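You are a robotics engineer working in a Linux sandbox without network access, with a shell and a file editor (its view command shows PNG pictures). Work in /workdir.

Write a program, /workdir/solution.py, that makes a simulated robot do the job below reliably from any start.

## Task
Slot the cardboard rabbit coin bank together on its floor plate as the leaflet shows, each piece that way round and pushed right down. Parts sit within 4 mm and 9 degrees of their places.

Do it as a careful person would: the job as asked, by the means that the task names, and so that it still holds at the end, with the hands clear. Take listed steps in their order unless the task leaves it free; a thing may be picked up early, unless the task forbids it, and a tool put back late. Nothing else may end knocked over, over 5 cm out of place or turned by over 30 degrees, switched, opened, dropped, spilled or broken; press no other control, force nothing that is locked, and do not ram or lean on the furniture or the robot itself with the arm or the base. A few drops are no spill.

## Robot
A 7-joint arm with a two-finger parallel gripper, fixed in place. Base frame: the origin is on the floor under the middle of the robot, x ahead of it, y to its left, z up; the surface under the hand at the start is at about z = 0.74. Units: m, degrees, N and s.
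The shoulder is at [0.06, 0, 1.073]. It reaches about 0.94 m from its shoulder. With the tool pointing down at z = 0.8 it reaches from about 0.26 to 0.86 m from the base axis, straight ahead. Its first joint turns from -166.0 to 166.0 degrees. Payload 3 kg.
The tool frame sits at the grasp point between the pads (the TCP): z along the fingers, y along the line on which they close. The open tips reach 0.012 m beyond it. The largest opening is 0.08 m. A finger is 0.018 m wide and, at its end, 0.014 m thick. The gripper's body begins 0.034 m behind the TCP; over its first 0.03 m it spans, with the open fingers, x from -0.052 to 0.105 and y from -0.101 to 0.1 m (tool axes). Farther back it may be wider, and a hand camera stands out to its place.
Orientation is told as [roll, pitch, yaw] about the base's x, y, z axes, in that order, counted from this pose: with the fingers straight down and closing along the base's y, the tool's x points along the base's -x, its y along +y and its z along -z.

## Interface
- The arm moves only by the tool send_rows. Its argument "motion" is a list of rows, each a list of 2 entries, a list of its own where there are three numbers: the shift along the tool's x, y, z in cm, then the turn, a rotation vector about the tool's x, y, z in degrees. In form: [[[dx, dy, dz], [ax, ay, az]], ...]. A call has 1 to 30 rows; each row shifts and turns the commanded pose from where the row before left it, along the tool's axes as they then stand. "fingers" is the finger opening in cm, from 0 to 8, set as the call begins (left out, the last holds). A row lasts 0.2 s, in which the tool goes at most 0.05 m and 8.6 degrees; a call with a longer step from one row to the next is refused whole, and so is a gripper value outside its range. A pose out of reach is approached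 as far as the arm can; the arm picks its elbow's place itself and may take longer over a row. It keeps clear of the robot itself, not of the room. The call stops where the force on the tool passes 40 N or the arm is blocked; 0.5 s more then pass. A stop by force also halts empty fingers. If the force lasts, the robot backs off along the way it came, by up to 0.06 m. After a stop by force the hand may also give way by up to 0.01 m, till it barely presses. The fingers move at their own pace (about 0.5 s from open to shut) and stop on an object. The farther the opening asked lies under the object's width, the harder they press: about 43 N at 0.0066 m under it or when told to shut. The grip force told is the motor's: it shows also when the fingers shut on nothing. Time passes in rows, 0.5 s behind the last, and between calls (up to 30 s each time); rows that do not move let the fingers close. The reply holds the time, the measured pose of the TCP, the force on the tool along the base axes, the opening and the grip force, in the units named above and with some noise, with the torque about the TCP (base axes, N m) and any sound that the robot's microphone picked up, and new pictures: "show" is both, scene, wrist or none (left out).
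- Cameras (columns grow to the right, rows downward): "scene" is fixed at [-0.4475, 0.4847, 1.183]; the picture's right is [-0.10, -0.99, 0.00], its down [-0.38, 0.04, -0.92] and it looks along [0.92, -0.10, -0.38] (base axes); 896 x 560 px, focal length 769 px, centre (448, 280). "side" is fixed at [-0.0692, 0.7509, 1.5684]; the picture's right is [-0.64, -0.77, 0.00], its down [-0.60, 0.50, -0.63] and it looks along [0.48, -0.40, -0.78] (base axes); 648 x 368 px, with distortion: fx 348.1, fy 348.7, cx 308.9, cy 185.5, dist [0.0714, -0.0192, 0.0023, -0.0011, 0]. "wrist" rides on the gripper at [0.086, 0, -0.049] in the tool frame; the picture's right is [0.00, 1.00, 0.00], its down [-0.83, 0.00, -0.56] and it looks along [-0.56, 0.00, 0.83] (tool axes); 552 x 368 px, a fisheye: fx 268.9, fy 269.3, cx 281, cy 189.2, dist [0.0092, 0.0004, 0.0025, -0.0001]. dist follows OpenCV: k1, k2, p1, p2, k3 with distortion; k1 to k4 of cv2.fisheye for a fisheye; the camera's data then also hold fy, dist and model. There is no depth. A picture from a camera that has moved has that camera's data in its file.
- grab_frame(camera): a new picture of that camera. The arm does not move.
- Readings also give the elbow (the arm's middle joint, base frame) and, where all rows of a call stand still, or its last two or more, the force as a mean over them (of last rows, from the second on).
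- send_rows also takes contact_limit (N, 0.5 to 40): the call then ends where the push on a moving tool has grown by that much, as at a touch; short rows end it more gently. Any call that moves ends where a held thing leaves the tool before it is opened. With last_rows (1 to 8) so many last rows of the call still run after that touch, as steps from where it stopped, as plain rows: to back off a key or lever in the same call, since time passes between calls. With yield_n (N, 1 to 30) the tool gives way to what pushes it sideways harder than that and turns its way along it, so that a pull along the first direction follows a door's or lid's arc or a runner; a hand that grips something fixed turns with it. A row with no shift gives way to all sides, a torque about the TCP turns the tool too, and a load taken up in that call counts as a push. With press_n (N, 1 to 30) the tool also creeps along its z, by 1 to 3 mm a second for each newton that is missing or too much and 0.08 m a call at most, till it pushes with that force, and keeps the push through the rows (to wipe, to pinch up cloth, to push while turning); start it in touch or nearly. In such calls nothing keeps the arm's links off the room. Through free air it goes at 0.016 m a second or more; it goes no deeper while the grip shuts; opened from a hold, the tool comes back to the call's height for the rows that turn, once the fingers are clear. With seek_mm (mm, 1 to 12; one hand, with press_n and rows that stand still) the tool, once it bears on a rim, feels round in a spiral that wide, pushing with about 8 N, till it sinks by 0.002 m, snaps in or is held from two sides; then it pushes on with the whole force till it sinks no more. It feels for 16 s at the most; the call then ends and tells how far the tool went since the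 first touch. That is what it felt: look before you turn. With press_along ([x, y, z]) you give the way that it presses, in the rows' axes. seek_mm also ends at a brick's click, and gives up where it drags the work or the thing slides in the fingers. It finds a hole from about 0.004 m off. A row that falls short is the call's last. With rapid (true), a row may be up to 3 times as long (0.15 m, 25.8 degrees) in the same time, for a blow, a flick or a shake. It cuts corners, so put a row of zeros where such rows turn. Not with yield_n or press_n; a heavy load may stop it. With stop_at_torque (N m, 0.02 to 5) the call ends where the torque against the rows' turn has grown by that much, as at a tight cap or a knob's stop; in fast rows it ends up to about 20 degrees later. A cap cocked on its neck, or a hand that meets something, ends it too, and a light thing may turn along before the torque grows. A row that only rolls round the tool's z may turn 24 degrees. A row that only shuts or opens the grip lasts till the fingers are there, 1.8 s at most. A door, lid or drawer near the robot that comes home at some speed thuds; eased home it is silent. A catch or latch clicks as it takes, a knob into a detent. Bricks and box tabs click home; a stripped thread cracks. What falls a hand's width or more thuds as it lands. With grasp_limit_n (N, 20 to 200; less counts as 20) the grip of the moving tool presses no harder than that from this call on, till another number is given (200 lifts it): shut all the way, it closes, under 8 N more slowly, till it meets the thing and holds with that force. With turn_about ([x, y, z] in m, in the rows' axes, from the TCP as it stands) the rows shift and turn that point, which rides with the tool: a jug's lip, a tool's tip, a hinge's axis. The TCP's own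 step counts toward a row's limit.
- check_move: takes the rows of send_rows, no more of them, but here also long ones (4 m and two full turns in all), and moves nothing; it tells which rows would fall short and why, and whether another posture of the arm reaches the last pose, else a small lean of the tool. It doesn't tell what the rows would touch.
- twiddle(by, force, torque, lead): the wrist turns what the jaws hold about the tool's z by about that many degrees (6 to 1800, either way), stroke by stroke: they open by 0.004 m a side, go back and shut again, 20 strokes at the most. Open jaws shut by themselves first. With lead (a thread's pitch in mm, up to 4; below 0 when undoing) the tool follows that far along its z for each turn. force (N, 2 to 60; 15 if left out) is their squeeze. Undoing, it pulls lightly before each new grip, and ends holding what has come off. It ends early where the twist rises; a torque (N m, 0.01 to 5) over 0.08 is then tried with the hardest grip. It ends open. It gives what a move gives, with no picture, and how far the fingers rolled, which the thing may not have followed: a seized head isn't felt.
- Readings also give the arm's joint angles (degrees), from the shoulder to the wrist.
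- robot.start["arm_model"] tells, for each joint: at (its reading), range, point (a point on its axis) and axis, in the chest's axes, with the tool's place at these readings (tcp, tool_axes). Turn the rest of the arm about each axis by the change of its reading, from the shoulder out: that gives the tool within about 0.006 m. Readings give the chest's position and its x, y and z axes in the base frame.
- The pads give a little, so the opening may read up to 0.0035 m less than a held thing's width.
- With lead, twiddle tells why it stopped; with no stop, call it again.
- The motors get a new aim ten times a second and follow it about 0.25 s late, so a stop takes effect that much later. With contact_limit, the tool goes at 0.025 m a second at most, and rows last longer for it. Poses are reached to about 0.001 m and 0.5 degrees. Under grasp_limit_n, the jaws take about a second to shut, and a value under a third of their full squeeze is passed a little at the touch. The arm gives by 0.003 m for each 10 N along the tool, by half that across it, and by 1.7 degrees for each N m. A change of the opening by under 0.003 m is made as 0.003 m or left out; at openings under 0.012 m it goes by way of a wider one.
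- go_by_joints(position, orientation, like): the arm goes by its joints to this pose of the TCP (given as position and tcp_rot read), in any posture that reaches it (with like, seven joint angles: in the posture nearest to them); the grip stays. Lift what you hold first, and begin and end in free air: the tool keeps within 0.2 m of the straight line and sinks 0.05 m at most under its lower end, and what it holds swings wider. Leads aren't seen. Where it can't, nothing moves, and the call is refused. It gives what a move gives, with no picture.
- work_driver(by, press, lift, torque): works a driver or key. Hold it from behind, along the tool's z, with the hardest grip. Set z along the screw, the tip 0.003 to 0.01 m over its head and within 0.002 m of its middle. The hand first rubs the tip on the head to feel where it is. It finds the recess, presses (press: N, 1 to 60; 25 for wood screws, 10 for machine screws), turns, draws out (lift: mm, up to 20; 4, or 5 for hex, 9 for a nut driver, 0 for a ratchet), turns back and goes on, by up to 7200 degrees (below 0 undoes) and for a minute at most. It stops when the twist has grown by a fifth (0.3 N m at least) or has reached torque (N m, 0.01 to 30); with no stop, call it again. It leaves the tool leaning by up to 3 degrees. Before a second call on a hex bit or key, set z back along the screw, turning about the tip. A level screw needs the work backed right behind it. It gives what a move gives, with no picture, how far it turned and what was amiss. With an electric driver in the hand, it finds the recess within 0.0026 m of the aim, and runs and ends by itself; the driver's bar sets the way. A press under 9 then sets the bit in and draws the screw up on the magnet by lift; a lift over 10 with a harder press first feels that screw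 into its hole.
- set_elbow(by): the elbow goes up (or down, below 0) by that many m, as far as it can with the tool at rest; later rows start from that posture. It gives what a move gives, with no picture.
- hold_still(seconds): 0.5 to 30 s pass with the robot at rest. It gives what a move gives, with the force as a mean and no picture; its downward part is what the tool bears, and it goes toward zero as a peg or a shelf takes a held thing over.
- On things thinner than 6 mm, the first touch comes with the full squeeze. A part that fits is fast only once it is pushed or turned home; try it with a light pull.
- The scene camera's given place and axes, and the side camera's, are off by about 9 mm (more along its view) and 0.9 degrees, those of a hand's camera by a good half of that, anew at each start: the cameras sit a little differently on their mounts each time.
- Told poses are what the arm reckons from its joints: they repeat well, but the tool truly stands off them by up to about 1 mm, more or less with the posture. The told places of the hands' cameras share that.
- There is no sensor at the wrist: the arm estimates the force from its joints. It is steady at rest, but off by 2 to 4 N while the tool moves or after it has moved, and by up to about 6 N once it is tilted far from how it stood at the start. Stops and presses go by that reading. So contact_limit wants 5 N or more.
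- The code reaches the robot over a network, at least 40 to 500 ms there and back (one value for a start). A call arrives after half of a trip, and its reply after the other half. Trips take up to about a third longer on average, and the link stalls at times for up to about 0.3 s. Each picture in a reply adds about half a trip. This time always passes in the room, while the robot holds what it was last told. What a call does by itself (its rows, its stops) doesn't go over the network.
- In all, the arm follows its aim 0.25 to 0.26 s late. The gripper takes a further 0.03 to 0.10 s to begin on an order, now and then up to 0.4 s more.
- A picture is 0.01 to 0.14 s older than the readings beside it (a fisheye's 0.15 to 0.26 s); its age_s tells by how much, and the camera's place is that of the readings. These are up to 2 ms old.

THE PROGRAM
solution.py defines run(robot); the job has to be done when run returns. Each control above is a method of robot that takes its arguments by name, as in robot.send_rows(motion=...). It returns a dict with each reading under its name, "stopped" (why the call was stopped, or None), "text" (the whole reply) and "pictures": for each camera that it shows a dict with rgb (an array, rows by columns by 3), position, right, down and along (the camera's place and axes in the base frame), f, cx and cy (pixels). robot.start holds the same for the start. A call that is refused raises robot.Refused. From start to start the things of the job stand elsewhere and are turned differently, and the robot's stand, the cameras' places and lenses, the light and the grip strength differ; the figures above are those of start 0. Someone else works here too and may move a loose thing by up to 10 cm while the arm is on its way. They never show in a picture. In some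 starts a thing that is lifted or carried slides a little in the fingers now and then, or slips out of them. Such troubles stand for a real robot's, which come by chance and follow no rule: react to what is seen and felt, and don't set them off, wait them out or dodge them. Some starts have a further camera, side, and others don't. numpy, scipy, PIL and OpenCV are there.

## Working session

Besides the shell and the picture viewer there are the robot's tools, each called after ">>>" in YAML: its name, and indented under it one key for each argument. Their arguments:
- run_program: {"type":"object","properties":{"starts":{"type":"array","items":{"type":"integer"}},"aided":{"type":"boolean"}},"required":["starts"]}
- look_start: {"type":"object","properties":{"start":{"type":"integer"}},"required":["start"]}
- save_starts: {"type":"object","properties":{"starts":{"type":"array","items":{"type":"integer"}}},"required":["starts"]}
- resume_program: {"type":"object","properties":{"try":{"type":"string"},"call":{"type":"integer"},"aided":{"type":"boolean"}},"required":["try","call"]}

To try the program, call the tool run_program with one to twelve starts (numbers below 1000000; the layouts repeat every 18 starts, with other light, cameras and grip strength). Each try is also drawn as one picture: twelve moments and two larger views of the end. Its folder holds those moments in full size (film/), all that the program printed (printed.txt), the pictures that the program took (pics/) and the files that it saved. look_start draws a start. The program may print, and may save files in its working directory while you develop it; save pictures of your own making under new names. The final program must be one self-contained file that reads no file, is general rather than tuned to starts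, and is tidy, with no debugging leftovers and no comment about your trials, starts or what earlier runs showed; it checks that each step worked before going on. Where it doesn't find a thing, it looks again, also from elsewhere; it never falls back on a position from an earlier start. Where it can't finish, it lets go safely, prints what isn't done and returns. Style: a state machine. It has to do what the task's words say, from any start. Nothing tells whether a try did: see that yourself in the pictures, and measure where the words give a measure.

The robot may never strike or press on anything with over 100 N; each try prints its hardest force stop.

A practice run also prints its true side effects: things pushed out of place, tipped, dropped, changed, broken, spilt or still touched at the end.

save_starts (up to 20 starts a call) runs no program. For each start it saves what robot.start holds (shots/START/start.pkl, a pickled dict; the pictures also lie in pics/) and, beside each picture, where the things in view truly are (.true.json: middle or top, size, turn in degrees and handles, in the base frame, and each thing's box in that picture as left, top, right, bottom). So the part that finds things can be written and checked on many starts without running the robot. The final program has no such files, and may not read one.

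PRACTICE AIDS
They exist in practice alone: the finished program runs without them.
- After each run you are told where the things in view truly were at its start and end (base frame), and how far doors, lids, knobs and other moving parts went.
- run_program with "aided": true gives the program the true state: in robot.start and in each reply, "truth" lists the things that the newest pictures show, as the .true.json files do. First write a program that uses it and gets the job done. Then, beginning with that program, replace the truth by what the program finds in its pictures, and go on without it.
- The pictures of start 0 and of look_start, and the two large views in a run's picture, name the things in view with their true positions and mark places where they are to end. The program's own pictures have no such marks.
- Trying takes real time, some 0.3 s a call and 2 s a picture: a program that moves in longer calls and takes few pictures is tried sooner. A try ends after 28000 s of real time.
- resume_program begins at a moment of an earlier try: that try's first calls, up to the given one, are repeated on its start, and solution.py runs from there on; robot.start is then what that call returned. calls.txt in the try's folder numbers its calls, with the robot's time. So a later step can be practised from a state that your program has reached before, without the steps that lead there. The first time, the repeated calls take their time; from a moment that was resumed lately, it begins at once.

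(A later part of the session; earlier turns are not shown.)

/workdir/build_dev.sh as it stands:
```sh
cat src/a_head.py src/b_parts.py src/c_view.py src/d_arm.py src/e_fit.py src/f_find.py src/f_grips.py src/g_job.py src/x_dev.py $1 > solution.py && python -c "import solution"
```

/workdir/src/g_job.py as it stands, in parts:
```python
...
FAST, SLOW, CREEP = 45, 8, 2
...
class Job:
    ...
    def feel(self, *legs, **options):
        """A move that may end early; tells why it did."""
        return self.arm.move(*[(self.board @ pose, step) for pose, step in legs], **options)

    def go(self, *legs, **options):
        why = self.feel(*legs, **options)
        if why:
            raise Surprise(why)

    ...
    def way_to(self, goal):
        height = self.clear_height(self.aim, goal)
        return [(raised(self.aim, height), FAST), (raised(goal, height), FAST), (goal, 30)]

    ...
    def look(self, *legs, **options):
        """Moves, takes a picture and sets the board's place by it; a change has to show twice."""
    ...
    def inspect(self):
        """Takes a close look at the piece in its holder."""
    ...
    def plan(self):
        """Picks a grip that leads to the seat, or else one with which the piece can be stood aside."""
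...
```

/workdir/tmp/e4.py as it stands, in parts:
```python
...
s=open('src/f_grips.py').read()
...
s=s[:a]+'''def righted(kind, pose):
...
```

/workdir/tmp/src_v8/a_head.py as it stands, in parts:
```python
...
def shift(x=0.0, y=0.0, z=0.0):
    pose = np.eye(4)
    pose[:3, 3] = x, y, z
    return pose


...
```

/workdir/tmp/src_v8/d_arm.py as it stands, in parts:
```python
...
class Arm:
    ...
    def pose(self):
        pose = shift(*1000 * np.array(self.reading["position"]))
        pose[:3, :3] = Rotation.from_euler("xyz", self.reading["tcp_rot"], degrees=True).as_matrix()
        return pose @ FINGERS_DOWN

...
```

>>> run_program:
  starts: [436,437,438,439,440,441,442,443,444,445,446,447]

```text
start 436: the program ran to its end; ended at 886 s after 267 calls; force stops 0; side effects: none; picture: runs/040_start436/film.png
truly, at the start (base frame, m): rabbit flank middle [0.447, 0.703, 0.789], turned -45.0 degrees; rabbit flank middle [0.344, 0.805, 0.789], turned -45.0 degrees; rabbit chest middle [0.705, 0.445, 0.804], turned -45.0 degrees; rabbit rump middle [0.804, 0.346, 0.797], turned -45.0 degrees; hind foot middle [0.291, 0.519, 0.763], turned -45.0 degrees; hind foot middle [0.221, 0.59, 0.763], turned -45.0 degrees; rabbit tail middle [0.348, 0.575, 0.771], turned -45.0 degrees; front paw middle [0.518, 0.293, 0.768], turned -45.0 degrees; front paw middle [0.581, 0.229, 0.768], turned -45.0 degrees; rabbit carrot middle [0.256, 0.667, 0.763], turned -45.0 degrees; rabbit muzzle middle [0.394, 0.643, 0.788], turned -45.0 degrees; rabbit face middle [0.305, 0.731, 0.783], turned -45.0 degrees; whisker piece middle [0.666, 0.257, 0.765], turned -45.0 degrees; rabbit ear middle [0.648, 0.388, 0.793], turned -45.0 degrees; rabbit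 ear middle [0.708, 0.328, 0.793], turned -45.0 degrees; slotted rabbit back middle [0.578, 0.346, 0.759], turned -45.0 degrees
truly, at the end (base frame, m): rabbit flank middle [0.54, 0.533, 0.788], turned -45.0 degrees; rabbit flank middle [0.502, 0.495, 0.788], turned -45.0 degrees; rabbit chest middle [0.49, 0.545, 0.81], turned -135.0 degrees; rabbit rump middle [0.543, 0.491, 0.803], turned -135.0 degrees; hind foot middle [0.516, 0.592, 0.769], turned -44.0 degrees; hind foot middle [0.442, 0.519, 0.769], turned -45.0 degrees; rabbit tail middle [0.555, 0.479, 0.829], turned -45.0 degrees; front paw middle [0.505, 0.582, 0.802], turned -45.0 degrees; front paw middle [0.453, 0.53, 0.802], turned -45.0 degrees; rabbit carrot middle [0.472, 0.561, 0.812], turned 45.0 degrees; rabbit muzzle middle [0.476, 0.559, 0.849], turned -45.0 degrees; rabbit face middle [0.479, 0.556, 0.87], turned -132.0 degrees; whisker piece middle [0.461, 0.574, 0.853], turned -135.0 degrees; rabbit ear middle [0.492, 0.564, 0.916], turned -42.0 degrees; rabbit ear middle [0.471, 0.54, 0.915], turned -42.0 degrees; slotted rabbit back middle [0.516, 0.518, 0.823], turned 135.0 degrees
The rabbit is put together.
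drawn 1.0 probes 0 t 886.3

start 437: the program ran to its end; ended at 787 s after 263 calls; force stops 0; side effects: none; picture: runs/040_start437/film.png
truly, at the start (base frame, m): rabbit flank middle [0.412, 0.738, 0.789], turned -45.0 degrees; rabbit flank middle [0.309, 0.841, 0.789], turned -45.0 degrees; rabbit chest middle [0.67, 0.48, 0.804], turned -45.0 degrees; rabbit rump middle [0.769, 0.381, 0.797], turned -45.0 degrees; hind foot middle [0.256, 0.554, 0.763], turned -45.0 degrees; hind foot middle [0.185, 0.625, 0.763], turned -45.0 degrees; rabbit tail middle [0.313, 0.611, 0.771], turned -45.0 degrees; front paw middle [0.482, 0.328, 0.768], turned -45.0 degrees; front paw middle [0.546, 0.264, 0.768], turned -45.0 degrees; rabbit carrot middle [0.221, 0.703, 0.763], turned -45.0 degrees; rabbit muzzle middle [0.358, 0.678, 0.788], turned -45.0 degrees; rabbit face middle [0.27, 0.767, 0.783], turned -45.0 degrees; whisker piece middle [0.631, 0.293, 0.765], turned -45.0 degrees; rabbit ear middle [0.613, 0.424, 0.793], turned -45.0 degrees; rabbit ear middle [0.673, 0.364, 0.793], turned -45.0 degrees; slotted rabbit back middle [0.542, 0.381, 0.759], turned -45.0 degrees
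truly, at the end (base frame, m): rabbit flank middle [0.505, 0.567, 0.788], turned -46.0 degrees; rabbit flank middle [0.467, 0.529, 0.788], turned -46.0 degrees; rabbit chest middle [0.455, 0.58, 0.81], turned -136.0 degrees; rabbit rump middle [0.508, 0.525, 0.803], turned -136.0 degrees; hind foot middle [0.481, 0.627, 0.769], turned -44.0 degrees; hind foot middle [0.407, 0.554, 0.769], turned -45.0 degrees; rabbit tail middle [0.519, 0.513, 0.829], turned -46.0 degrees; front paw middle [0.471, 0.617, 0.802], turned -46.0 degrees; front paw middle [0.418, 0.565, 0.802], turned -46.0 degrees; rabbit carrot middle [0.437, 0.597, 0.812], turned 44.0 degrees; rabbit muzzle middle [0.441, 0.594, 0.849], turned -46.0 degrees; rabbit face middle [0.444, 0.591, 0.87], turned -133.0 degrees; whisker piece middle [0.426, 0.609, 0.853], turned -138.0 degrees; rabbit ear middle [0.457, 0.598, 0.916], turned -42.0 degrees; rabbit ear middle [0.435, 0.574, 0.915], turned -45.0 degrees; slotted rabbit back middle [0.481, 0.553, 0.823], turned 134.0 degrees
The rabbit is put together.
drawn 1.8 probes 2 t 787.1

start 438: the program ran to its end; ended at 757 s after 251 calls; force stops 1, the hardest at 40 N; side effects: none; picture: runs/040_start438/film.png
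truly, at the start (base frame, m): rabbit flank middle [0.447, 0.632, 0.789], turned -45.0 degrees; rabbit flank middle [0.344, 0.735, 0.789], turned -45.0 degrees; rabbit chest middle [0.705, 0.374, 0.804], turned -45.0 degrees; rabbit rump middle [0.804, 0.275, 0.797], turned -45.0 degrees; hind foot middle [0.291, 0.448, 0.763], turned -45.0 degrees; hind foot middle [0.221, 0.519, 0.763], turned -45.0 degrees; rabbit tail middle [0.348, 0.505, 0.771], turned -45.0 degrees; front paw middle [0.518, 0.222, 0.768], turned -45.0 degrees; front paw middle [0.581, 0.158, 0.768], turned -45.0 degrees; rabbit carrot middle [0.256, 0.597, 0.763], turned -45.0 degrees; rabbit muzzle middle [0.394, 0.572, 0.788], turned -45.0 degrees; rabbit face middle [0.305, 0.66, 0.783], turned -45.0 degrees; whisker piece middle [0.666, 0.187, 0.765], turned -45.0 degrees; rabbit ear middle [0.648, 0.318, 0.793], turned -45.0 degrees; rabbit ear middle [0.708, 0.257, 0.793], turned -45.0 degrees; slotted rabbit back middle [0.578, 0.275, 0.759], turned -45.0 degrees
truly, at the end (base frame, m): rabbit flank middle [0.542, 0.462, 0.788], turned -45.0 degrees; rabbit flank middle [0.503, 0.424, 0.788], turned -45.0 degrees; rabbit chest middle [0.491, 0.474, 0.81], turned -135.0 degrees; rabbit rump middle [0.545, 0.42, 0.803], turned -135.0 degrees; hind foot middle [0.517, 0.521, 0.769], turned -43.0 degrees; hind foot middle [0.444, 0.448, 0.769], turned -44.0 degrees; rabbit tail middle [0.557, 0.409, 0.829], turned -45.0 degrees; front paw middle [0.507, 0.511, 0.802], turned -45.0 degrees; front paw middle [0.454, 0.459, 0.802], turned -45.0 degrees; rabbit carrot middle [0.473, 0.491, 0.812], turned 45.0 degrees; rabbit muzzle middle [0.476, 0.488, 0.849], turned -42.0 degrees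; rabbit face middle [0.479, 0.484, 0.87], turned -131.0 degrees; whisker piece middle [0.461, 0.501, 0.854], turned -133.0 degrees; rabbit ear middle [0.494, 0.492, 0.916], turned -41.0 degrees; rabbit ear middle [0.472, 0.468, 0.915], turned -44.0 degrees; slotted rabbit back middle [0.518, 0.448, 0.823], turned 135.0 degrees
The rabbit is put together.
drawn 0.0 probes 2 t 756.7

start 439: the program ran to its end; ended at 749 s after 241 calls; force stops 0; side effects: none; picture: runs/040_start439/film.png
truly, at the start (base frame, m): rabbit flank middle [0.447, 0.632, 0.789], turned -45.0 degrees; rabbit flank middle [0.344, 0.735, 0.789], turned -45.0 degrees; rabbit chest middle [0.705, 0.374, 0.804], turned -45.0 degrees; rabbit rump middle [0.804, 0.275, 0.797], turned -45.0 degrees; hind foot middle [0.291, 0.448, 0.763], turned -45.0 degrees; hind foot middle [0.221, 0.519, 0.763], turned -45.0 degrees; rabbit tail middle [0.348, 0.505, 0.771], turned -45.0 degrees; front paw middle [0.518, 0.222, 0.768], turned -45.0 degrees; front paw middle [0.581, 0.158, 0.768], turned -45.0 degrees; rabbit carrot middle [0.256, 0.597, 0.763], turned -45.0 degrees; rabbit muzzle middle [0.394, 0.572, 0.788], turned -45.0 degrees; rabbit face middle [0.305, 0.66, 0.783], turned -45.0 degrees; whisker piece middle [0.666, 0.187, 0.765], turned -45.0 degrees; rabbit ear middle [0.648, 0.318, 0.793], turned -45.0 degrees; rabbit ear middle [0.708, 0.258, 0.793], turned -45.0 degrees; slotted rabbit back middle [0.578, 0.275, 0.759], turned -45.0 degrees
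truly, at the end (base frame, m): rabbit flank middle [0.541, 0.463, 0.788], turned -45.0 degrees; rabbit flank middle [0.503, 0.425, 0.788], turned -45.0 degrees; rabbit chest middle [0.491, 0.475, 0.81], turned -135.0 degrees; rabbit rump middle [0.545, 0.421, 0.803], turned -135.0 degrees; hind foot middle [0.517, 0.523, 0.769], turned -45.0 degrees; hind foot middle [0.444, 0.449, 0.769], turned -45.0 degrees; rabbit tail middle [0.556, 0.41, 0.829], turned -45.0 degrees; front paw middle [0.506, 0.512, 0.802], turned -45.0 degrees; front paw middle [0.454, 0.46, 0.802], turned -45.0 degrees; rabbit carrot middle [0.473, 0.492, 0.812], turned 45.0 degrees; rabbit muzzle middle [0.478, 0.49, 0.849], turned -47.0 degrees; rabbit face middle [0.48, 0.486, 0.87], turned -133.0 degrees; whisker piece middle [0.463, 0.505, 0.854], turned -138.0 degrees; rabbit ear middle [0.494, 0.493, 0.916], turned -43.0 degrees; rabbit ear middle [0.472, 0.47, 0.915], turned -45.0 degrees; slotted rabbit back middle [0.518, 0.448, 0.823], turned 135.0 degrees
The rabbit is put together.
drawn 0.0 probes 0 t 748.9

start 440: the program ran to its end; ended at 795 s after 254 calls; force stops 0; side effects: none; picture: runs/040_start440/film.png
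truly, at the start (base frame, m): rabbit flank middle [0.412, 0.667, 0.789], turned -45.0 degrees; rabbit flank middle [0.309, 0.77, 0.789], turned -45.0 degrees; rabbit chest middle [0.67, 0.409, 0.804], turned -45.0 degrees; rabbit rump middle [0.769, 0.31, 0.797], turned -45.0 degrees; hind foot middle [0.256, 0.484, 0.763], turned -45.0 degrees; hind foot middle [0.185, 0.554, 0.763], turned -45.0 degrees; rabbit tail middle [0.313, 0.54, 0.771], turned -45.0 degrees; front paw middle [0.482, 0.257, 0.768], turned -45.0 degrees; front paw middle [0.546, 0.194, 0.768], turned -45.0 degrees; rabbit carrot middle [0.221, 0.632, 0.763], turned -45.0 degrees; rabbit muzzle middle [0.358, 0.608, 0.788], turned -45.0 degrees; rabbit face middle [0.27, 0.696, 0.783], turned -45.0 degrees; whisker piece middle [0.631, 0.222, 0.765], turned -45.0 degrees; rabbit ear middle [0.613, 0.353, 0.793], turned -45.0 degrees; rabbit ear middle [0.673, 0.293, 0.793], turned -45.0 degrees; slotted rabbit back middle [0.542, 0.31, 0.759], turned -45.0 degrees
truly, at the end (base frame, m): rabbit flank middle [0.506, 0.498, 0.788], turned -45.0 degrees; rabbit flank middle [0.467, 0.46, 0.788], turned -45.0 degrees; rabbit chest middle [0.455, 0.51, 0.81], turned -135.0 degrees; rabbit rump middle [0.509, 0.456, 0.803], turned -135.0 degrees; hind foot middle [0.481, 0.557, 0.769], turned -44.0 degrees; hind foot middle [0.407, 0.484, 0.769], turned -45.0 degrees; rabbit tail middle [0.52, 0.445, 0.829], turned -45.0 degrees; front paw middle [0.471, 0.547, 0.802], turned -45.0 degrees; front paw middle [0.419, 0.495, 0.802], turned -45.0 degrees; rabbit carrot middle [0.437, 0.527, 0.812], turned 45.0 degrees; rabbit muzzle middle [0.442, 0.525, 0.849], turned -47.0 degrees; rabbit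 face middle [0.445, 0.521, 0.87], turned -134.0 degrees; whisker piece middle [0.428, 0.54, 0.854], turned -137.0 degrees; rabbit ear middle [0.459, 0.527, 0.916], turned -44.0 degrees; rabbit ear middle [0.436, 0.504, 0.915], turned -44.0 degrees; slotted rabbit back middle [0.482, 0.483, 0.823], turned 135.0 degrees
The rabbit is put together.
drawn 0.0 probes 1 t 795.2

start 441: the program ran to its end; ended at 837 s after 250 calls; force stops 0; side effects: none; picture: runs/040_start441/film.png
truly, at the start (base frame, m): rabbit flank middle [0.447, 0.632, 0.789], turned -45.0 degrees; rabbit flank middle [0.344, 0.735, 0.789], turned -45.0 degrees; rabbit chest middle [0.705, 0.374, 0.804], turned -45.0 degrees; rabbit rump middle [0.804, 0.275, 0.797], turned -45.0 degrees; hind foot middle [0.291, 0.448, 0.763], turned -45.0 degrees; hind foot middle [0.221, 0.519, 0.763], turned -45.0 degrees; rabbit tail middle [0.348, 0.505, 0.771], turned -45.0 degrees; front paw middle [0.518, 0.222, 0.768], turned -45.0 degrees; front paw middle [0.581, 0.158, 0.768], turned -45.0 degrees; rabbit carrot middle [0.256, 0.597, 0.763], turned -45.0 degrees; rabbit muzzle middle [0.394, 0.572, 0.788], turned -45.0 degrees; rabbit face middle [0.305, 0.66, 0.783], turned -45.0 degrees; whisker piece middle [0.666, 0.187, 0.765], turned -45.0 degrees; rabbit ear middle [0.648, 0.318, 0.793], turned -45.0 degrees; rabbit ear middle [0.708, 0.257, 0.793], turned -45.0 degrees; slotted rabbit back middle [0.578, 0.275, 0.759], turned -45.0 degrees
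truly, at the end (base frame, m): rabbit flank middle [0.542, 0.463, 0.788], turned -45.0 degrees; rabbit flank middle [0.504, 0.425, 0.788], turned -45.0 degrees; rabbit chest middle [0.492, 0.475, 0.81], turned -135.0 degrees; rabbit rump middle [0.545, 0.421, 0.803], turned -135.0 degrees; hind foot middle [0.517, 0.522, 0.769], turned -43.0 degrees; hind foot middle [0.444, 0.449, 0.769], turned -45.0 degrees; rabbit tail middle [0.557, 0.41, 0.829], turned -45.0 degrees; front paw middle [0.507, 0.512, 0.802], turned -45.0 degrees; front paw middle [0.455, 0.46, 0.802], turned -45.0 degrees; rabbit carrot middle [0.474, 0.492, 0.812], turned 45.0 degrees; rabbit muzzle middle [0.478, 0.489, 0.849], turned -45.0 degrees; rabbit face middle [0.48, 0.485, 0.87], turned -133.0 degrees; whisker piece middle [0.463, 0.504, 0.854], turned -135.0 degrees; rabbit ear middle [0.494, 0.492, 0.916], turned -42.0 degrees; rabbit ear middle [0.472, 0.468, 0.914], turned -43.0 degrees; slotted rabbit back middle [0.519, 0.449, 0.823], turned 135.0 degrees
The rabbit is put together.
drawn 0.0 probes 2 t 836.4

start 442: the program ran to its end; ended at 1309 s after 360 calls; force stops 0; side effects: none; picture: runs/040_start442/film.png
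truly, at the start (base frame, m): rabbit flank middle [0.376, 0.632, 0.789], turned -45.0 degrees; rabbit flank middle [0.274, 0.735, 0.789], turned -45.0 degrees; rabbit chest middle [0.634, 0.374, 0.804], turned -45.0 degrees; rabbit rump middle [0.733, 0.275, 0.797], turned -45.0 degrees; hind foot middle [0.221, 0.448, 0.763], turned -45.0 degrees; hind foot middle [0.15, 0.519, 0.763], turned -45.0 degrees; rabbit tail middle [0.277, 0.505, 0.771], turned -45.0 degrees; front paw middle [0.447, 0.222, 0.768], turned -45.0 degrees; front paw middle [0.511, 0.158, 0.768], turned -45.0 degrees; rabbit carrot middle [0.185, 0.597, 0.763], turned -45.0 degrees; rabbit muzzle middle [0.323, 0.572, 0.788], turned -45.0 degrees; rabbit face middle [0.235, 0.66, 0.783], turned -45.0 degrees; whisker piece middle [0.595, 0.187, 0.765], turned -45.0 degrees; rabbit ear middle [0.578, 0.318, 0.793], turned -45.0 degrees; rabbit ear middle [0.638, 0.258, 0.793], turned -45.0 degrees; slotted rabbit back middle [0.507, 0.275, 0.759], turned -45.0 degrees
truly, at the end (base frame, m): rabbit flank middle [0.471, 0.463, 0.788], turned -45.0 degrees; rabbit flank middle [0.433, 0.425, 0.788], turned -45.0 degrees; rabbit chest middle [0.421, 0.475, 0.81], turned -135.0 degrees; rabbit rump middle [0.475, 0.421, 0.803], turned -135.0 degrees; hind foot middle [0.446, 0.522, 0.769], turned -45.0 degrees; hind foot middle [0.373, 0.449, 0.769], turned -45.0 degrees; rabbit tail middle [0.486, 0.409, 0.829], turned -45.0 degrees; front paw middle [0.436, 0.512, 0.802], turned -45.0 degrees; front paw middle [0.384, 0.46, 0.802], turned -45.0 degrees; rabbit carrot middle [0.402, 0.491, 0.812], turned 45.0 degrees; rabbit muzzle middle [0.407, 0.489, 0.849], turned -44.0 degrees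; rabbit face middle [0.41, 0.485, 0.87], turned -133.0 degrees; whisker piece middle [0.392, 0.504, 0.854], turned -134.0 degrees; rabbit ear middle [0.424, 0.494, 0.915], turned -40.0 degrees; rabbit ear middle [0.402, 0.47, 0.915], turned -45.0 degrees; slotted rabbit back middle [0.448, 0.448, 0.823], turned 135.0 degrees
carry, carrot: stopped in row 13: the held thing left the tool; the command
grasp, carrot: not in the fingers
stand_aside, carrot: stopped in row 2: the held thing left the tool; the commande
The rabbit is put together.
drawn 0.0 probes 0 t 1309.2

start 443: the program ran to its end; ended at 921 s after 271 calls; force stops 0; side effects: none; picture: runs/040_start443/film.png
truly, at the start (base frame, m): rabbit flank middle [0.412, 0.738, 0.789], turned -45.0 degrees; rabbit flank middle [0.309, 0.841, 0.789], turned -45.0 degrees; rabbit chest middle [0.67, 0.48, 0.804], turned -45.0 degrees; rabbit rump middle [0.769, 0.381, 0.797], turned -45.0 degrees; hind foot middle [0.256, 0.554, 0.763], turned -45.0 degrees; hind foot middle [0.185, 0.625, 0.763], turned -45.0 degrees; rabbit tail middle [0.313, 0.611, 0.771], turned -45.0 degrees; front paw middle [0.482, 0.328, 0.768], turned -45.0 degrees; front paw middle [0.546, 0.264, 0.768], turned -45.0 degrees; rabbit carrot middle [0.221, 0.703, 0.763], turned -45.0 degrees; rabbit muzzle middle [0.358, 0.678, 0.788], turned -45.0 degrees; rabbit face middle [0.27, 0.767, 0.783], turned -45.0 degrees; whisker piece middle [0.631, 0.293, 0.765], turned -45.0 degrees; rabbit ear middle [0.613, 0.424, 0.793], turned -45.0 degrees; rabbit ear middle [0.673, 0.364, 0.793], turned -45.0 degrees; slotted rabbit back middle [0.542, 0.381, 0.759], turned -45.0 degrees
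truly, at the end (base frame, m): rabbit flank middle [0.506, 0.569, 0.788], turned -45.0 degrees; rabbit flank middle [0.468, 0.53, 0.788], turned -45.0 degrees; rabbit chest middle [0.456, 0.581, 0.81], turned -135.0 degrees; rabbit rump middle [0.51, 0.527, 0.803], turned -135.0 degrees; hind foot middle [0.481, 0.628, 0.769], turned -44.0 degrees; hind foot middle [0.408, 0.554, 0.769], turned -45.0 degrees; rabbit tail middle [0.521, 0.515, 0.829], turned -45.0 degrees; front paw middle [0.471, 0.617, 0.802], turned -45.0 degrees; front paw middle [0.419, 0.565, 0.802], turned -45.0 degrees; rabbit carrot middle [0.437, 0.597, 0.812], turned 45.0 degrees; rabbit muzzle middle [0.442, 0.595, 0.849], turned -45.0 degrees; rabbit face middle [0.444, 0.592, 0.87], turned -133.0 degrees; whisker piece middle [0.427, 0.61, 0.853], turned -134.0 degrees; rabbit ear middle [0.458, 0.6, 0.915], turned -43.0 degrees; rabbit ear middle [0.436, 0.576, 0.915], turned -46.0 degrees; slotted rabbit back middle [0.482, 0.553, 0.823], turned 135.0 degrees
The rabbit is put together.
drawn -0.5 probes 0 t 920.5

start 444: the program ran to its end; ended at 988 s after 292 calls; force stops 0; side effects: none; picture: runs/040_start444/film.png
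truly, at the start (base frame, m): rabbit flank middle [0.412, 0.597, 0.789], turned -45.0 degrees; rabbit flank middle [0.309, 0.699, 0.789], turned -45.0 degrees; rabbit chest middle [0.67, 0.339, 0.804], turned -45.0 degrees; rabbit rump middle [0.769, 0.24, 0.797], turned -45.0 degrees; hind foot middle [0.256, 0.413, 0.763], turned -45.0 degrees; hind foot middle [0.185, 0.484, 0.763], turned -45.0 degrees; rabbit tail middle [0.313, 0.469, 0.771], turned -45.0 degrees; front paw middle [0.482, 0.187, 0.768], turned -45.0 degrees; front paw middle [0.546, 0.123, 0.768], turned -45.0 degrees; rabbit carrot middle [0.221, 0.561, 0.763], turned -45.0 degrees; rabbit muzzle middle [0.358, 0.537, 0.788], turned -45.0 degrees; rabbit face middle [0.27, 0.625, 0.783], turned -45.0 degrees; whisker piece middle [0.631, 0.151, 0.765], turned -45.0 degrees; rabbit ear middle [0.613, 0.282, 0.793], turned -45.0 degrees; rabbit ear middle [0.673, 0.222, 0.793], turned -45.0 degrees; slotted rabbit back middle [0.542, 0.24, 0.759], turned -45.0 degrees
truly, at the end (base frame, m): rabbit flank middle [0.507, 0.427, 0.788], turned -45.0 degrees; rabbit flank middle [0.469, 0.389, 0.788], turned -45.0 degrees; rabbit chest middle [0.456, 0.439, 0.81], turned -135.0 degrees; rabbit rump middle [0.51, 0.385, 0.803], turned -135.0 degrees; hind foot middle [0.482, 0.486, 0.769], turned -44.0 degrees; hind foot middle [0.409, 0.413, 0.769], turned -45.0 degrees; rabbit tail middle [0.522, 0.373, 0.829], turned -45.0 degrees; front paw middle [0.472, 0.476, 0.802], turned -45.0 degrees; front paw middle [0.419, 0.423, 0.802], turned -45.0 degrees; rabbit carrot middle [0.438, 0.455, 0.812], turned 46.0 degrees; rabbit muzzle middle [0.442, 0.453, 0.849], turned -45.0 degrees; rabbit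 face middle [0.445, 0.449, 0.87], turned -131.0 degrees; whisker piece middle [0.428, 0.468, 0.854], turned -134.0 degrees; rabbit ear middle [0.46, 0.458, 0.915], turned -41.0 degrees; rabbit ear middle [0.438, 0.434, 0.915], turned -44.0 degrees; slotted rabbit back middle [0.483, 0.412, 0.823], turned 135.0 degrees
carry, near foot: stopped in row 11: the held thing left the tool; the command
insert, carrot: it left the fingers
The rabbit is put together.
drawn 0.0 probes 0 t 987.7

start 445: the program ran to its end; ended at 808 s after 252 calls; force stops 1, the hardest at 40 N; side effects: none; picture: runs/040_start445/film.png
truly, at the start (base frame, m): rabbit flank middle [0.376, 0.632, 0.789], turned -45.0 degrees; rabbit flank middle [0.274, 0.735, 0.789], turned -45.0 degrees; rabbit chest middle [0.634, 0.374, 0.804], turned -45.0 degrees; rabbit rump middle [0.733, 0.275, 0.797], turned -45.0 degrees; hind foot middle [0.221, 0.448, 0.763], turned -45.0 degrees; hind foot middle [0.15, 0.519, 0.763], turned -45.0 degrees; rabbit tail middle [0.277, 0.505, 0.771], turned -45.0 degrees; front paw middle [0.447, 0.222, 0.768], turned -45.0 degrees; front paw middle [0.511, 0.158, 0.768], turned -45.0 degrees; rabbit carrot middle [0.185, 0.597, 0.763], turned -45.0 degrees; rabbit muzzle middle [0.323, 0.572, 0.788], turned -45.0 degrees; rabbit face middle [0.235, 0.66, 0.783], turned -45.0 degrees; whisker piece middle [0.595, 0.187, 0.765], turned -45.0 degrees; rabbit ear middle [0.578, 0.318, 0.793], turned -45.0 degrees; rabbit ear middle [0.638, 0.257, 0.793], turned -45.0 degrees; slotted rabbit back middle [0.507, 0.275, 0.759], turned -45.0 degrees
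truly, at the end (base frame, m): rabbit flank middle [0.47, 0.462, 0.788], turned -45.0 degrees; rabbit flank middle [0.432, 0.424, 0.788], turned -45.0 degrees; rabbit chest middle [0.419, 0.474, 0.81], turned -135.0 degrees; rabbit rump middle [0.474, 0.42, 0.803], turned -135.0 degrees; hind foot middle [0.445, 0.522, 0.769], turned -46.0 degrees; hind foot middle [0.372, 0.448, 0.769], turned -45.0 degrees; rabbit tail middle [0.485, 0.409, 0.829], turned -45.0 degrees; front paw middle [0.435, 0.511, 0.802], turned -45.0 degrees; front paw middle [0.383, 0.459, 0.802], turned -45.0 degrees; rabbit carrot middle [0.401, 0.491, 0.812], turned 45.0 degrees; rabbit muzzle middle [0.406, 0.489, 0.849], turned -48.0 degrees; rabbit face middle [0.409, 0.485, 0.87], turned -136.0 degrees; whisker piece middle [0.392, 0.504, 0.854], turned -138.0 degrees; rabbit ear middle [0.424, 0.492, 0.916], turned -45.0 degrees; rabbit ear middle [0.401, 0.469, 0.915], turned -45.0 degrees; slotted rabbit back middle [0.447, 0.447, 0.823], turned 135.0 degrees
The rabbit is put together.
drawn 0.0 probes 0 t 807.9

start 446: the program ran to its end; ended at 747 s after 248 calls; force stops 1, the hardest at 40 N; side effects: none; picture: runs/040_start446/film.png
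truly, at the start (base frame, m): rabbit flank middle [0.447, 0.632, 0.789], turned -45.0 degrees; rabbit flank middle [0.344, 0.735, 0.789], turned -45.0 degrees; rabbit chest middle [0.705, 0.374, 0.804], turned -45.0 degrees; rabbit rump middle [0.804, 0.275, 0.797], turned -45.0 degrees; hind foot middle [0.291, 0.448, 0.763], turned -45.0 degrees; hind foot middle [0.221, 0.519, 0.763], turned -45.0 degrees; rabbit tail middle [0.348, 0.505, 0.771], turned -45.0 degrees; front paw middle [0.518, 0.222, 0.768], turned -45.0 degrees; front paw middle [0.581, 0.158, 0.768], turned -45.0 degrees; rabbit carrot middle [0.256, 0.597, 0.763], turned -45.0 degrees; rabbit muzzle middle [0.394, 0.572, 0.788], turned -45.0 degrees; rabbit face middle [0.305, 0.66, 0.783], turned -45.0 degrees; whisker piece middle [0.666, 0.187, 0.765], turned -45.0 degrees; rabbit ear middle [0.648, 0.318, 0.793], turned -45.0 degrees; rabbit ear middle [0.708, 0.257, 0.793], turned -45.0 degrees; slotted rabbit back middle [0.578, 0.275, 0.759], turned -45.0 degrees
truly, at the end (base frame, m): rabbit flank middle [0.541, 0.463, 0.788], turned -45.0 degrees; rabbit flank middle [0.503, 0.424, 0.788], turned -45.0 degrees; rabbit chest middle [0.491, 0.475, 0.81], turned -135.0 degrees; rabbit rump middle [0.545, 0.421, 0.803], turned -135.0 degrees; hind foot middle [0.516, 0.522, 0.769], turned -44.0 degrees; hind foot middle [0.443, 0.449, 0.769], turned -45.0 degrees; rabbit tail middle [0.556, 0.409, 0.829], turned -45.0 degrees; front paw middle [0.506, 0.512, 0.802], turned -45.0 degrees; front paw middle [0.454, 0.459, 0.802], turned -45.0 degrees; rabbit carrot middle [0.473, 0.491, 0.812], turned 45.0 degrees; rabbit muzzle middle [0.477, 0.489, 0.849], turned -45.0 degrees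; rabbit face middle [0.48, 0.485, 0.87], turned -132.0 degrees; whisker piece middle [0.462, 0.504, 0.854], turned -134.0 degrees; rabbit ear middle [0.493, 0.492, 0.916], turned -42.0 degrees; rabbit ear middle [0.472, 0.469, 0.915], turned -44.0 degrees; slotted rabbit back middle [0.518, 0.448, 0.823], turned 135.0 degrees
The rabbit is put together.
drawn 0.0 probes 2 t 747.0

start 447: the program ran to its end; ended at 864 s after 251 calls; force stops 0; side effects: none; picture: runs/040_start447/film.png
truly, at the start (base frame, m): rabbit flank middle [0.482, 0.667, 0.789], turned -45.0 degrees; rabbit flank middle [0.38, 0.77, 0.789], turned -45.0 degrees; rabbit chest middle [0.74, 0.409, 0.804], turned -45.0 degrees; rabbit rump middle [0.839, 0.31, 0.797], turned -45.0 degrees; hind foot middle [0.327, 0.484, 0.763], turned -45.0 degrees; hind foot middle [0.256, 0.554, 0.763], turned -45.0 degrees; rabbit tail middle [0.383, 0.54, 0.771], turned -45.0 degrees; front paw middle [0.553, 0.257, 0.768], turned -45.0 degrees; front paw middle [0.617, 0.194, 0.768], turned -45.0 degrees; rabbit carrot middle [0.291, 0.632, 0.763], turned -45.0 degrees; rabbit muzzle middle [0.429, 0.608, 0.788], turned -45.0 degrees; rabbit face middle [0.341, 0.696, 0.783], turned -45.0 degrees; whisker piece middle [0.701, 0.222, 0.765], turned -45.0 degrees; rabbit ear middle [0.684, 0.353, 0.793], turned -45.0 degrees; rabbit ear middle [0.744, 0.293, 0.793], turned -45.0 degrees; slotted rabbit back middle [0.613, 0.31, 0.759], turned -45.0 degrees
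truly, at the end (base frame, m): rabbit flank middle [0.577, 0.498, 0.788], turned -45.0 degrees; rabbit flank middle [0.539, 0.46, 0.788], turned -45.0 degrees; rabbit chest middle [0.526, 0.51, 0.81], turned -135.0 degrees; rabbit rump middle [0.58, 0.456, 0.803], turned -135.0 degrees; hind foot middle [0.552, 0.557, 0.769], turned -44.0 degrees; hind foot middle [0.479, 0.483, 0.769], turned -44.0 degrees; rabbit tail middle [0.592, 0.445, 0.829], turned -45.0 degrees; front paw middle [0.542, 0.547, 0.802], turned -45.0 degrees; front paw middle [0.49, 0.494, 0.802], turned -45.0 degrees; rabbit carrot middle [0.508, 0.526, 0.812], turned 45.0 degrees; rabbit muzzle middle [0.512, 0.524, 0.849], turned -45.0 degrees; rabbit face middle [0.515, 0.52, 0.87], turned -133.0 degrees; whisker piece middle [0.497, 0.539, 0.853], turned -135.0 degrees; rabbit ear middle [0.528, 0.528, 0.916], turned -43.0 degrees; rabbit ear middle [0.507, 0.504, 0.915], turned -43.0 degrees; slotted rabbit back middle [0.553, 0.483, 0.823], turned 136.0 degrees
The rabbit is put together.
drawn 0.0 probes 0 t 863.9
```

```bash
cd /workdir; for r in 438 445 446; do grep -B7 -A6 "passed its limit" runs/040_start$r/log.txt | cut -c1-230 | sed 's/ j \[[^]]*\]//'; echo; done; for r in runs/040_start4*; do grep "review " $r/log.txt | grep -v "==\|pic" | awk '{printf "%s ",$NF} END{print ""}'; done
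```

```text
   inspect [ 0.1 -0.1 -0.   0.  -0.1  0. ] 0.83
== plan far foot
== grasp far foot
   grip span 4.0 tool [-162.6 -160.5   29.1    0.1  -24.6    0.1] aside None
   call 17 {'show': 'wrist', 'fingers': 1.55} t 322.1 F [2.9, 1.7, 2.1] w 0.0154 0.2  
   pic 6 grasp0
   call 4 {'contact_limit': 10} t 323.7 F [0.8, 2.6, 0.3] w 0.0154 0.0  
   call 1 {'fingers': 0, 'grasp_limit_n': 200} t 324.5 F [1.0, 3.9, 1.3] w 0.0036 5.3 STOP stopped in row 1: the force on the tool passed its limit at 40 N (the readings are from aft
   call 1 {'fingers': 1.55} t 325.4 F [0.0, 3.1, -0.1] w 0.0158 0.0  
   call 1 {'contact_limit': 10} t 326.2 F [0.4, 2.5, 2.1] w 0.0158 0.0  
   call 1 {'fingers': 0, 'grasp_limit_n': 200} t 327.0 F [1.8, 4.4, 2.2] w 0.003 39.1  
   call 3 {'show': 'wrist'} t 328.1 F [2.1, 4.7, 2.2] w 0.003 39.0  
   pic 6 grasp1
== carry far foot

   inspect [-0.  -0.2 -0.1  0.  -0.   0. ] 0.72
== plan far foot
== grasp far foot
   grip span 4.0 tool [-162.7 -160.2   28.9    0.   -25.     0.1] aside None
   call 17 {'show': 'wrist', 'fingers': 1.55} t 336.8 F [-1.7, -1.8, 0.6] w 0.0155 0.1  
   pic 6 grasp0
   call 4 {'contact_limit': 10} t 338.3 F [-0.9, -1.6, 1.9] w 0.0155 0.1  
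   call 1 {'fingers': 0, 'grasp_limit_n': 200} t 339.3 F [0.1, 0.0, 0.5] w 0.0036 3.9 STOP stopped in row 1: the force on the tool passed its limit at 40 N (the readings are from afte
   call 1 {'fingers': 1.55} t 340.4 F [-1.0, -1.4, 1.4] w 0.0158 0.1  
   call 1 {'contact_limit': 10} t 341.3 F [-1.6, -1.5, 1.8] w 0.0158 0.0  
   call 1 {'fingers': 0, 'grasp_limit_n': 200} t 342.4 F [-0.2, -1.0, 2.4] w 0.0029 36.6  
   call 3 {'show': 'wrist'} t 343.7 F [0.0, -1.1, 2.4] w 0.0029 36.3  
   pic 6 grasp1
== carry far foot

   inspect [-0.  -0.  -0.   0.1 -0.4 -0. ] 0.89
== plan near ear
== grasp near ear
   grip span 4.0 tool [280.1   0.1  77.1  -0.   14.4  -0.3] aside None
   call 16 {'show': 'wrist', 'fingers': 1.55} t 672.6 F [0.5, -2.6, 3.4] w 0.015 0.0  
   pic 15 grasp0
   call 7 {'contact_limit': 10} t 674.7 F [1.7, -3.5, 5.2] w 0.015 0.2  
   call 1 {'fingers': 0, 'grasp_limit_n': 200} t 675.5 F [1.4, -2.5, 4.7] w 0.004 3.2 STOP stopped in row 1: the force on the tool passed its limit at 40 N (the readings are from after 
   call 1 {'fingers': 1.55} t 676.5 F [-0.1, -1.6, 3.4] w 0.016 0.1  
   call 1 {'contact_limit': 10} t 677.2 F [-0.3, -2.7, 3.6] w 0.016 0.0  
   call 1 {'fingers': 0, 'grasp_limit_n': 200} t 678.2 F [-0.3, -2.8, 3.5] w 0.0035 35.2  
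   call 3 {'show': 'wrist'} t 679.4 F [-0.3, -2.6, 3.6] w 0.0035 34.6  
   pic 15 grasp1
== carry near ear

0.69 0.73 0.65 0.69 0.81 0.49 0.68 0.62 0.46 0.52 0.55 0.61 0.71 0.5 0.73 0.55 
0.6 0.76 0.66 0.73 0.71 0.57 0.54 0.44 0.55 0.54 0.67 0.59 0.7 0.48 0.7 0.7 
0.66 0.68 0.58 0.84 0.61 0.43 0.63 0.45 0.42 0.42 0.61 0.58 0.76 0.55 0.59 0.49 
0.69 0.62 0.61 0.81 0.73 0.4 0.69 0.4 0.47 0.47 0.64 0.64 0.71 0.52 0.66 0.61 
0.7 0.72 0.62 0.79 0.78 0.45 0.57 0.58 0.47 0.5 0.56 0.65 0.78 0.47 0.58 0.6 
0.6 0.6 0.53 0.68 0.69 0.38 0.71 0.42 0.42 0.45 0.57 0.61 0.7 0.48 0.45 0.35 
0.79 0.69 0.56 0.75 0.68 0.64 0.62 0.66 0.55 0.59 0.63 0.71 0.73 0.72 0.78 0.67 0.55 0.74 0.57 0.61 0.5 0.69 0.67 0.75 0.48 0.7 0.42 
0.73 0.77 0.56 0.73 0.83 0.41 0.69 0.56 0.41 0.5 0.6 0.59 0.78 0.47 0.73 0.61 
0.59 0.67 0.68 0.68 0.61 0.55 0.73 0.61 0.57 0.55 0.63 0.66 0.65 0.56 0.78 0.58 0.6 0.46 0.66 0.66 0.66 0.58 0.69 0.71 0.44 0.59 0.53 0.54 0.48 0.62 0.7 0.73 0.5 0.7 0.56 
0.72 0.69 0.64 0.75 0.7 0.46 0.65 0.54 0.59 0.53 0.6 0.66 0.73 0.47 0.71 0.46 
0.59 0.61 0.57 0.67 0.68 0.4 0.63 0.49 0.53 0.41 0.66 0.69 0.71 0.46 0.41 0.52 
0.66 0.65 0.57 0.78 0.81 0.54 0.61 0.5 0.48 0.49 0.53 0.62 0.69 0.56 0.68 0.63 
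```

```bash
cd /workdir && export OMP_NUM_THREADS=1 && cat > src/x_shut.py <<'E'
class Shut(Dev):
    def run(s):
        state=s.locate
        while state!=s.choose: state=state()
        res={}
        for i in (7,8,9,15,16):
            s.piece=p=s.pieces[i]; s.inspect(); s.plan(); g=s.grip; tool=p.pose@g.pose
            s.look(*s.way_to(tool@shift(z=-35)),fingers=1.55)
            for off in (0,0.6,-0.6,1.2,-1.2):
                for mode in ('one','two','two6','slow'):
                    s.feel((tool@shift(y=off),5),fingers=1.55,grasp_limit_n=200)
                    w=None
                    if mode=='two': w=s.feel(fingers=0.45)
                    if mode=='two6': w=s.feel(fingers=0.65)
                    w=w or s.feel(fingers=0,grasp_limit_n=45 if mode=='slow' else 200)
                    res.setdefault((mode,abs(off)),[]).append((bool(w),s.arm.reading['grasp_force'],s.arm.opening))
                    s.feel(fingers=1.55)
            s.go((tool@shift(z=-45),SLOW))
        for k in sorted(res):
            r=np.array(res[k]); print(k,'stops %d/%d'%(r[:,0].sum(),len(r)),'force',np.median(r[:,1]),'w',np.median(r[:,2]))
MAKE=Shut
E
sh build_dev.sh src/x_shut.py
```

```text
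(no output)
```

>>> run_program:
  starts: [438,445]
  aided: true

```text
start 438: the program ran to its end; ended at 435 s after 379 calls; force stops 2, the hardest at 40 N; side effects: none; picture: runs/041_start438/film.png
truly, at the start (base frame, m): rabbit flank middle [0.447, 0.632, 0.789], turned -45.0 degrees; rabbit flank middle [0.344, 0.735, 0.789], turned -45.0 degrees; rabbit chest middle [0.705, 0.374, 0.804], turned -45.0 degrees; rabbit rump middle [0.804, 0.275, 0.797], turned -45.0 degrees; hind foot middle [0.291, 0.448, 0.763], turned -45.0 degrees; hind foot middle [0.221, 0.519, 0.763], turned -45.0 degrees; rabbit tail middle [0.348, 0.505, 0.771], turned -45.0 degrees; front paw middle [0.518, 0.222, 0.768], turned -45.0 degrees; front paw middle [0.581, 0.158, 0.768], turned -45.0 degrees; rabbit carrot middle [0.256, 0.597, 0.763], turned -45.0 degrees; rabbit muzzle middle [0.394, 0.572, 0.788], turned -45.0 degrees; rabbit face middle [0.305, 0.66, 0.783], turned -45.0 degrees; whisker piece middle [0.666, 0.187, 0.765], turned -45.0 degrees; rabbit ear middle [0.648, 0.318, 0.793], turned -45.0 degrees; rabbit ear middle [0.708, 0.257, 0.793], turned -45.0 degrees; slotted rabbit back middle [0.578, 0.275, 0.759], turned -45.0 degrees
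truly, at the end (base frame, m): rabbit flank middle [0.448, 0.63, 0.789], turned -45.0 degrees; rabbit flank middle [0.345, 0.733, 0.789], turned -45.0 degrees; rabbit chest middle [0.706, 0.373, 0.804], turned -45.0 degrees; rabbit rump middle [0.805, 0.274, 0.797], turned -45.0 degrees; hind foot middle [0.292, 0.447, 0.763], turned -45.0 degrees; hind foot middle [0.222, 0.517, 0.763], turned -45.0 degrees; rabbit tail middle [0.349, 0.503, 0.771], turned -45.0 degrees; front paw middle [0.519, 0.22, 0.768], turned -45.0 degrees; front paw middle [0.583, 0.157, 0.768], turned -45.0 degrees; rabbit carrot middle [0.257, 0.595, 0.763], turned -45.0 degrees; rabbit muzzle middle [0.395, 0.571, 0.788], turned -45.0 degrees; rabbit face middle [0.306, 0.659, 0.783], turned -45.0 degrees; whisker piece middle [0.667, 0.185, 0.765], turned -45.0 degrees; rabbit ear middle [0.65, 0.316, 0.793], turned -45.0 degrees; rabbit ear middle [0.71, 0.256, 0.793], turned -45.0 degrees; slotted rabbit back middle [0.578, 0.274, 0.759], turned -45.0 degrees
('one', 0) stops 0/5 force 39.1 w 3.4
('one', 0.6) stops 1/10 force 39.0 w 3.4
('one', 1.2) stops 0/10 force 39.1 w 3.4
('slow', 0) stops 0/5 force 39.1 w 3.4
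('slow', 0.6) stops 0/10 force 39.150000000000006 w 3.4
('slow', 1.2) stops 0/10 force 39.25 w 3.4
('two', 0) stops 0/5 force 39.1 w 3.4
('two', 0.6) stops 0/10 force 39.150000000000006 w 3.4
('two', 1.2) stops 1/10 force 38.849999999999994 w 3.4
('two6', 0) stops 0/5 force 39.2 w 3.4
('two6', 0.6) stops 0/10 force 39.1 w 3.4
('two6', 1.2) stops 0/10 force 38.95 w 3.4
drawn 0.0 probes 0 t 435.4

start 445: the program ran to its end; ended at 489 s after 379 calls; force stops 2, the hardest at 40 N; side effects: none; picture: runs/041_start445/film.png
truly, at the start (base frame, m): rabbit flank middle [0.376, 0.632, 0.789], turned -45.0 degrees; rabbit flank middle [0.274, 0.735, 0.789], turned -45.0 degrees; rabbit chest middle [0.634, 0.374, 0.804], turned -45.0 degrees; rabbit rump middle [0.733, 0.275, 0.797], turned -45.0 degrees; hind foot middle [0.221, 0.448, 0.763], turned -45.0 degrees; hind foot middle [0.15, 0.519, 0.763], turned -45.0 degrees; rabbit tail middle [0.277, 0.505, 0.771], turned -45.0 degrees; front paw middle [0.447, 0.222, 0.768], turned -45.0 degrees; front paw middle [0.511, 0.158, 0.768], turned -45.0 degrees; rabbit carrot middle [0.185, 0.597, 0.763], turned -45.0 degrees; rabbit muzzle middle [0.323, 0.572, 0.788], turned -45.0 degrees; rabbit face middle [0.235, 0.66, 0.783], turned -45.0 degrees; whisker piece middle [0.595, 0.187, 0.765], turned -45.0 degrees; rabbit ear middle [0.578, 0.318, 0.793], turned -45.0 degrees; rabbit ear middle [0.638, 0.257, 0.793], turned -45.0 degrees; slotted rabbit back middle [0.507, 0.275, 0.759], turned -45.0 degrees
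truly, at the end (base frame, m): rabbit flank middle [0.376, 0.631, 0.789], turned -45.0 degrees; rabbit flank middle [0.274, 0.733, 0.789], turned -45.0 degrees; rabbit chest middle [0.635, 0.373, 0.804], turned -45.0 degrees; rabbit rump middle [0.734, 0.274, 0.797], turned -45.0 degrees; hind foot middle [0.221, 0.447, 0.763], turned -45.0 degrees; hind foot middle [0.15, 0.517, 0.763], turned -45.0 degrees; rabbit tail middle [0.277, 0.503, 0.771], turned -45.0 degrees; front paw middle [0.448, 0.221, 0.768], turned -45.0 degrees; front paw middle [0.511, 0.157, 0.768], turned -45.0 degrees; rabbit carrot middle [0.185, 0.595, 0.763], turned -45.0 degrees; rabbit muzzle middle [0.323, 0.571, 0.788], turned -45.0 degrees; rabbit face middle [0.235, 0.659, 0.783], turned -45.0 degrees; whisker piece middle [0.596, 0.186, 0.765], turned -45.0 degrees; rabbit ear middle [0.578, 0.317, 0.793], turned -45.0 degrees; rabbit ear middle [0.639, 0.257, 0.793], turned -45.0 degrees; slotted rabbit back middle [0.507, 0.275, 0.759], turned -45.0 degrees
('one', 0) stops 0/5 force 35.9 w 3.6
('one', 0.6) stops 0/10 force 35.95 w 3.6
('one', 1.2) stops 2/10 force 36.0 w 3.6
('slow', 0) stops 0/5 force 36.1 w 3.6
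('slow', 0.6) stops 0/10 force 35.9 w 3.6
('slow', 1.2) stops 0/10 force 35.95 w 3.6
('two', 0) stops 0/5 force 36.1 w 3.6
('two', 0.6) stops 0/10 force 36.0 w 3.6
('two', 1.2) stops 0/10 force 36.05 w 3.6
('two6', 0) stops 0/5 force 35.9 w 3.6
('two6', 0.6) stops 0/10 force 36.0 w 3.6
('two6', 1.2) stops 0/10 force 36.0 w 3.6
drawn 0.0 probes 0 t 489.2
```

```bash
cd /workdir && grep "   call" runs/041_start438/log.txt | tail -64 | cut -c1-110 | sed 's/ j \[.*//' | head -32; cat runs/04[01]_*/log.txt runs/039*/log.txt | grep "grasp_limit_n': 200} " | grep "'fingers': 0," | awk '{for(i=1;i<=NF;i++) if($i=="w") print int($(i+2)/2)*2}' | sort -n | uniq -c | tr '\n' ';'
```

```text
   call 1 {'fingers': 1.55, 'grasp_limit_n': 200} t 379.6 F [3.1, 0.1, 0.1] w 0.0156 0.1
   call 1 {'fingers': 0.65} t 380.5 F [3.1, 0.1, 0.1] w 0.007 0.1
   call 1 {'fingers': 0, 'grasp_limit_n': 200} t 381.3 F [3.0, 0.1, 0.2] w 0.0034 39.2
   call 1 {'fingers': 1.55} t 382.2 F [3.0, 0.1, 0.1] w 0.0156 0.0
   call 1 {'fingers': 1.55, 'grasp_limit_n': 200} t 383.0 F [3.0, 0.2, 0.1] w 0.0156 0.1
   call 1 {'fingers': 0, 'grasp_limit_n': 45} t 383.9 F [3.0, 0.1, 0.1] w 0.0034 39.4
   call 1 {'fingers': 1.55} t 384.9 F [3.0, 0.2, 0.1] w 0.0156 0.1
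   call 1 {'fingers': 1.55, 'grasp_limit_n': 200} t 385.6 F [2.2, 2.2, 0.8] w 0.0156 0.0
   call 1 {'fingers': 0, 'grasp_limit_n': 200} t 386.4 F [2.9, 2.8, 0.8] w 0.0034 39.1
   call 1 {'fingers': 1.55} t 387.4 F [2.4, 2.6, 0.6] w 0.0156 0.1
   call 1 {'fingers': 1.55, 'grasp_limit_n': 200} t 388.1 F [2.4, 2.7, 0.5] w 0.0156 0.1
   call 1 {'fingers': 0.45} t 389.1 F [2.4, 2.6, 0.5] w 0.0049 0.2
   call 1 {'fingers': 0, 'grasp_limit_n': 200} t 390.0 F [2.6, 2.8, 0.5] w 0.0034 39.2
   call 1 {'fingers': 1.55} t 391.0 F [2.9, 1.3, 0.5] w 0.0156 0.0
   call 1 {'fingers': 1.55, 'grasp_limit_n': 200} t 391.7 F [2.8, 1.3, 0.5] w 0.0156 0.1
   call 1 {'fingers': 0.65} t 392.7 F [2.8, 1.3, 0.5] w 0.007 0.0
   call 1 {'fingers': 0, 'grasp_limit_n': 200} t 393.6 F [3.6, 1.8, 0.6] w 0.0034 38.8
   call 1 {'fingers': 1.55} t 394.6 F [3.0, 1.1, 0.6] w 0.0156 0.0
   call 1 {'fingers': 1.55, 'grasp_limit_n': 200} t 395.3 F [3.0, 1.2, 0.7] w 0.0156 0.0
   call 1 {'fingers': 0, 'grasp_limit_n': 45} t 396.3 F [3.1, 1.4, 0.6] w 0.0034 39.2
   call 1 {'fingers': 1.55} t 397.2 F [3.0, 1.2, 0.7] w 0.0156 0.1
   call 1 {'fingers': 1.55, 'grasp_limit_n': 200} t 398.0 F [3.0, 1.1, 0.7] w 0.0156 0.0
   call 1 {'fingers': 0, 'grasp_limit_n': 200} t 398.9 F [3.5, 0.8, 0.3] w 0.0034 39.1
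   call 1 {'fingers': 1.55} t 399.9 F [3.5, 0.8, 0.3] w 0.0156 0.1
   call 1 {'fingers': 1.55, 'grasp_limit_n': 200} t 400.6 F [3.4, 0.9, 0.2] w 0.0156 0.1
   call 1 {'fingers': 0.45} t 401.4 F [3.4, 0.8, 0.3] w 0.0049 0.0
   call 1 {'fingers': 0, 'grasp_limit_n': 200} t 402.4 F [3.4, 0.9, 0.3] w 0.0034 39.2
   call 1 {'fingers': 1.55} t 403.1 F [3.4, 0.8, 0.3] w 0.0156 0.0
   call 1 {'fingers': 1.55, 'grasp_limit_n': 200} t 403.9 F [3.4, 0.7, 0.3] w 0.0156 0.0
   call 1 {'fingers': 0.65} t 404.6 F [3.4, 0.9, 0.4] w 0.007 0.1
   call 1 {'fingers': 0, 'grasp_limit_n': 200} t 405.6 F [3.5, 0.7, 0.4] w 0.0034 39.3
   call 1 {'fingers': 1.55} t 406.5 F [3.4, 0.9, 0.4] w 0.0156 0.1
      1 0;      2 2;      1 4;      4 20;     25 22;     28 26;     26 30;     63 32;     71 34;     78 36;    124 38;     17 40;     41 42;
```

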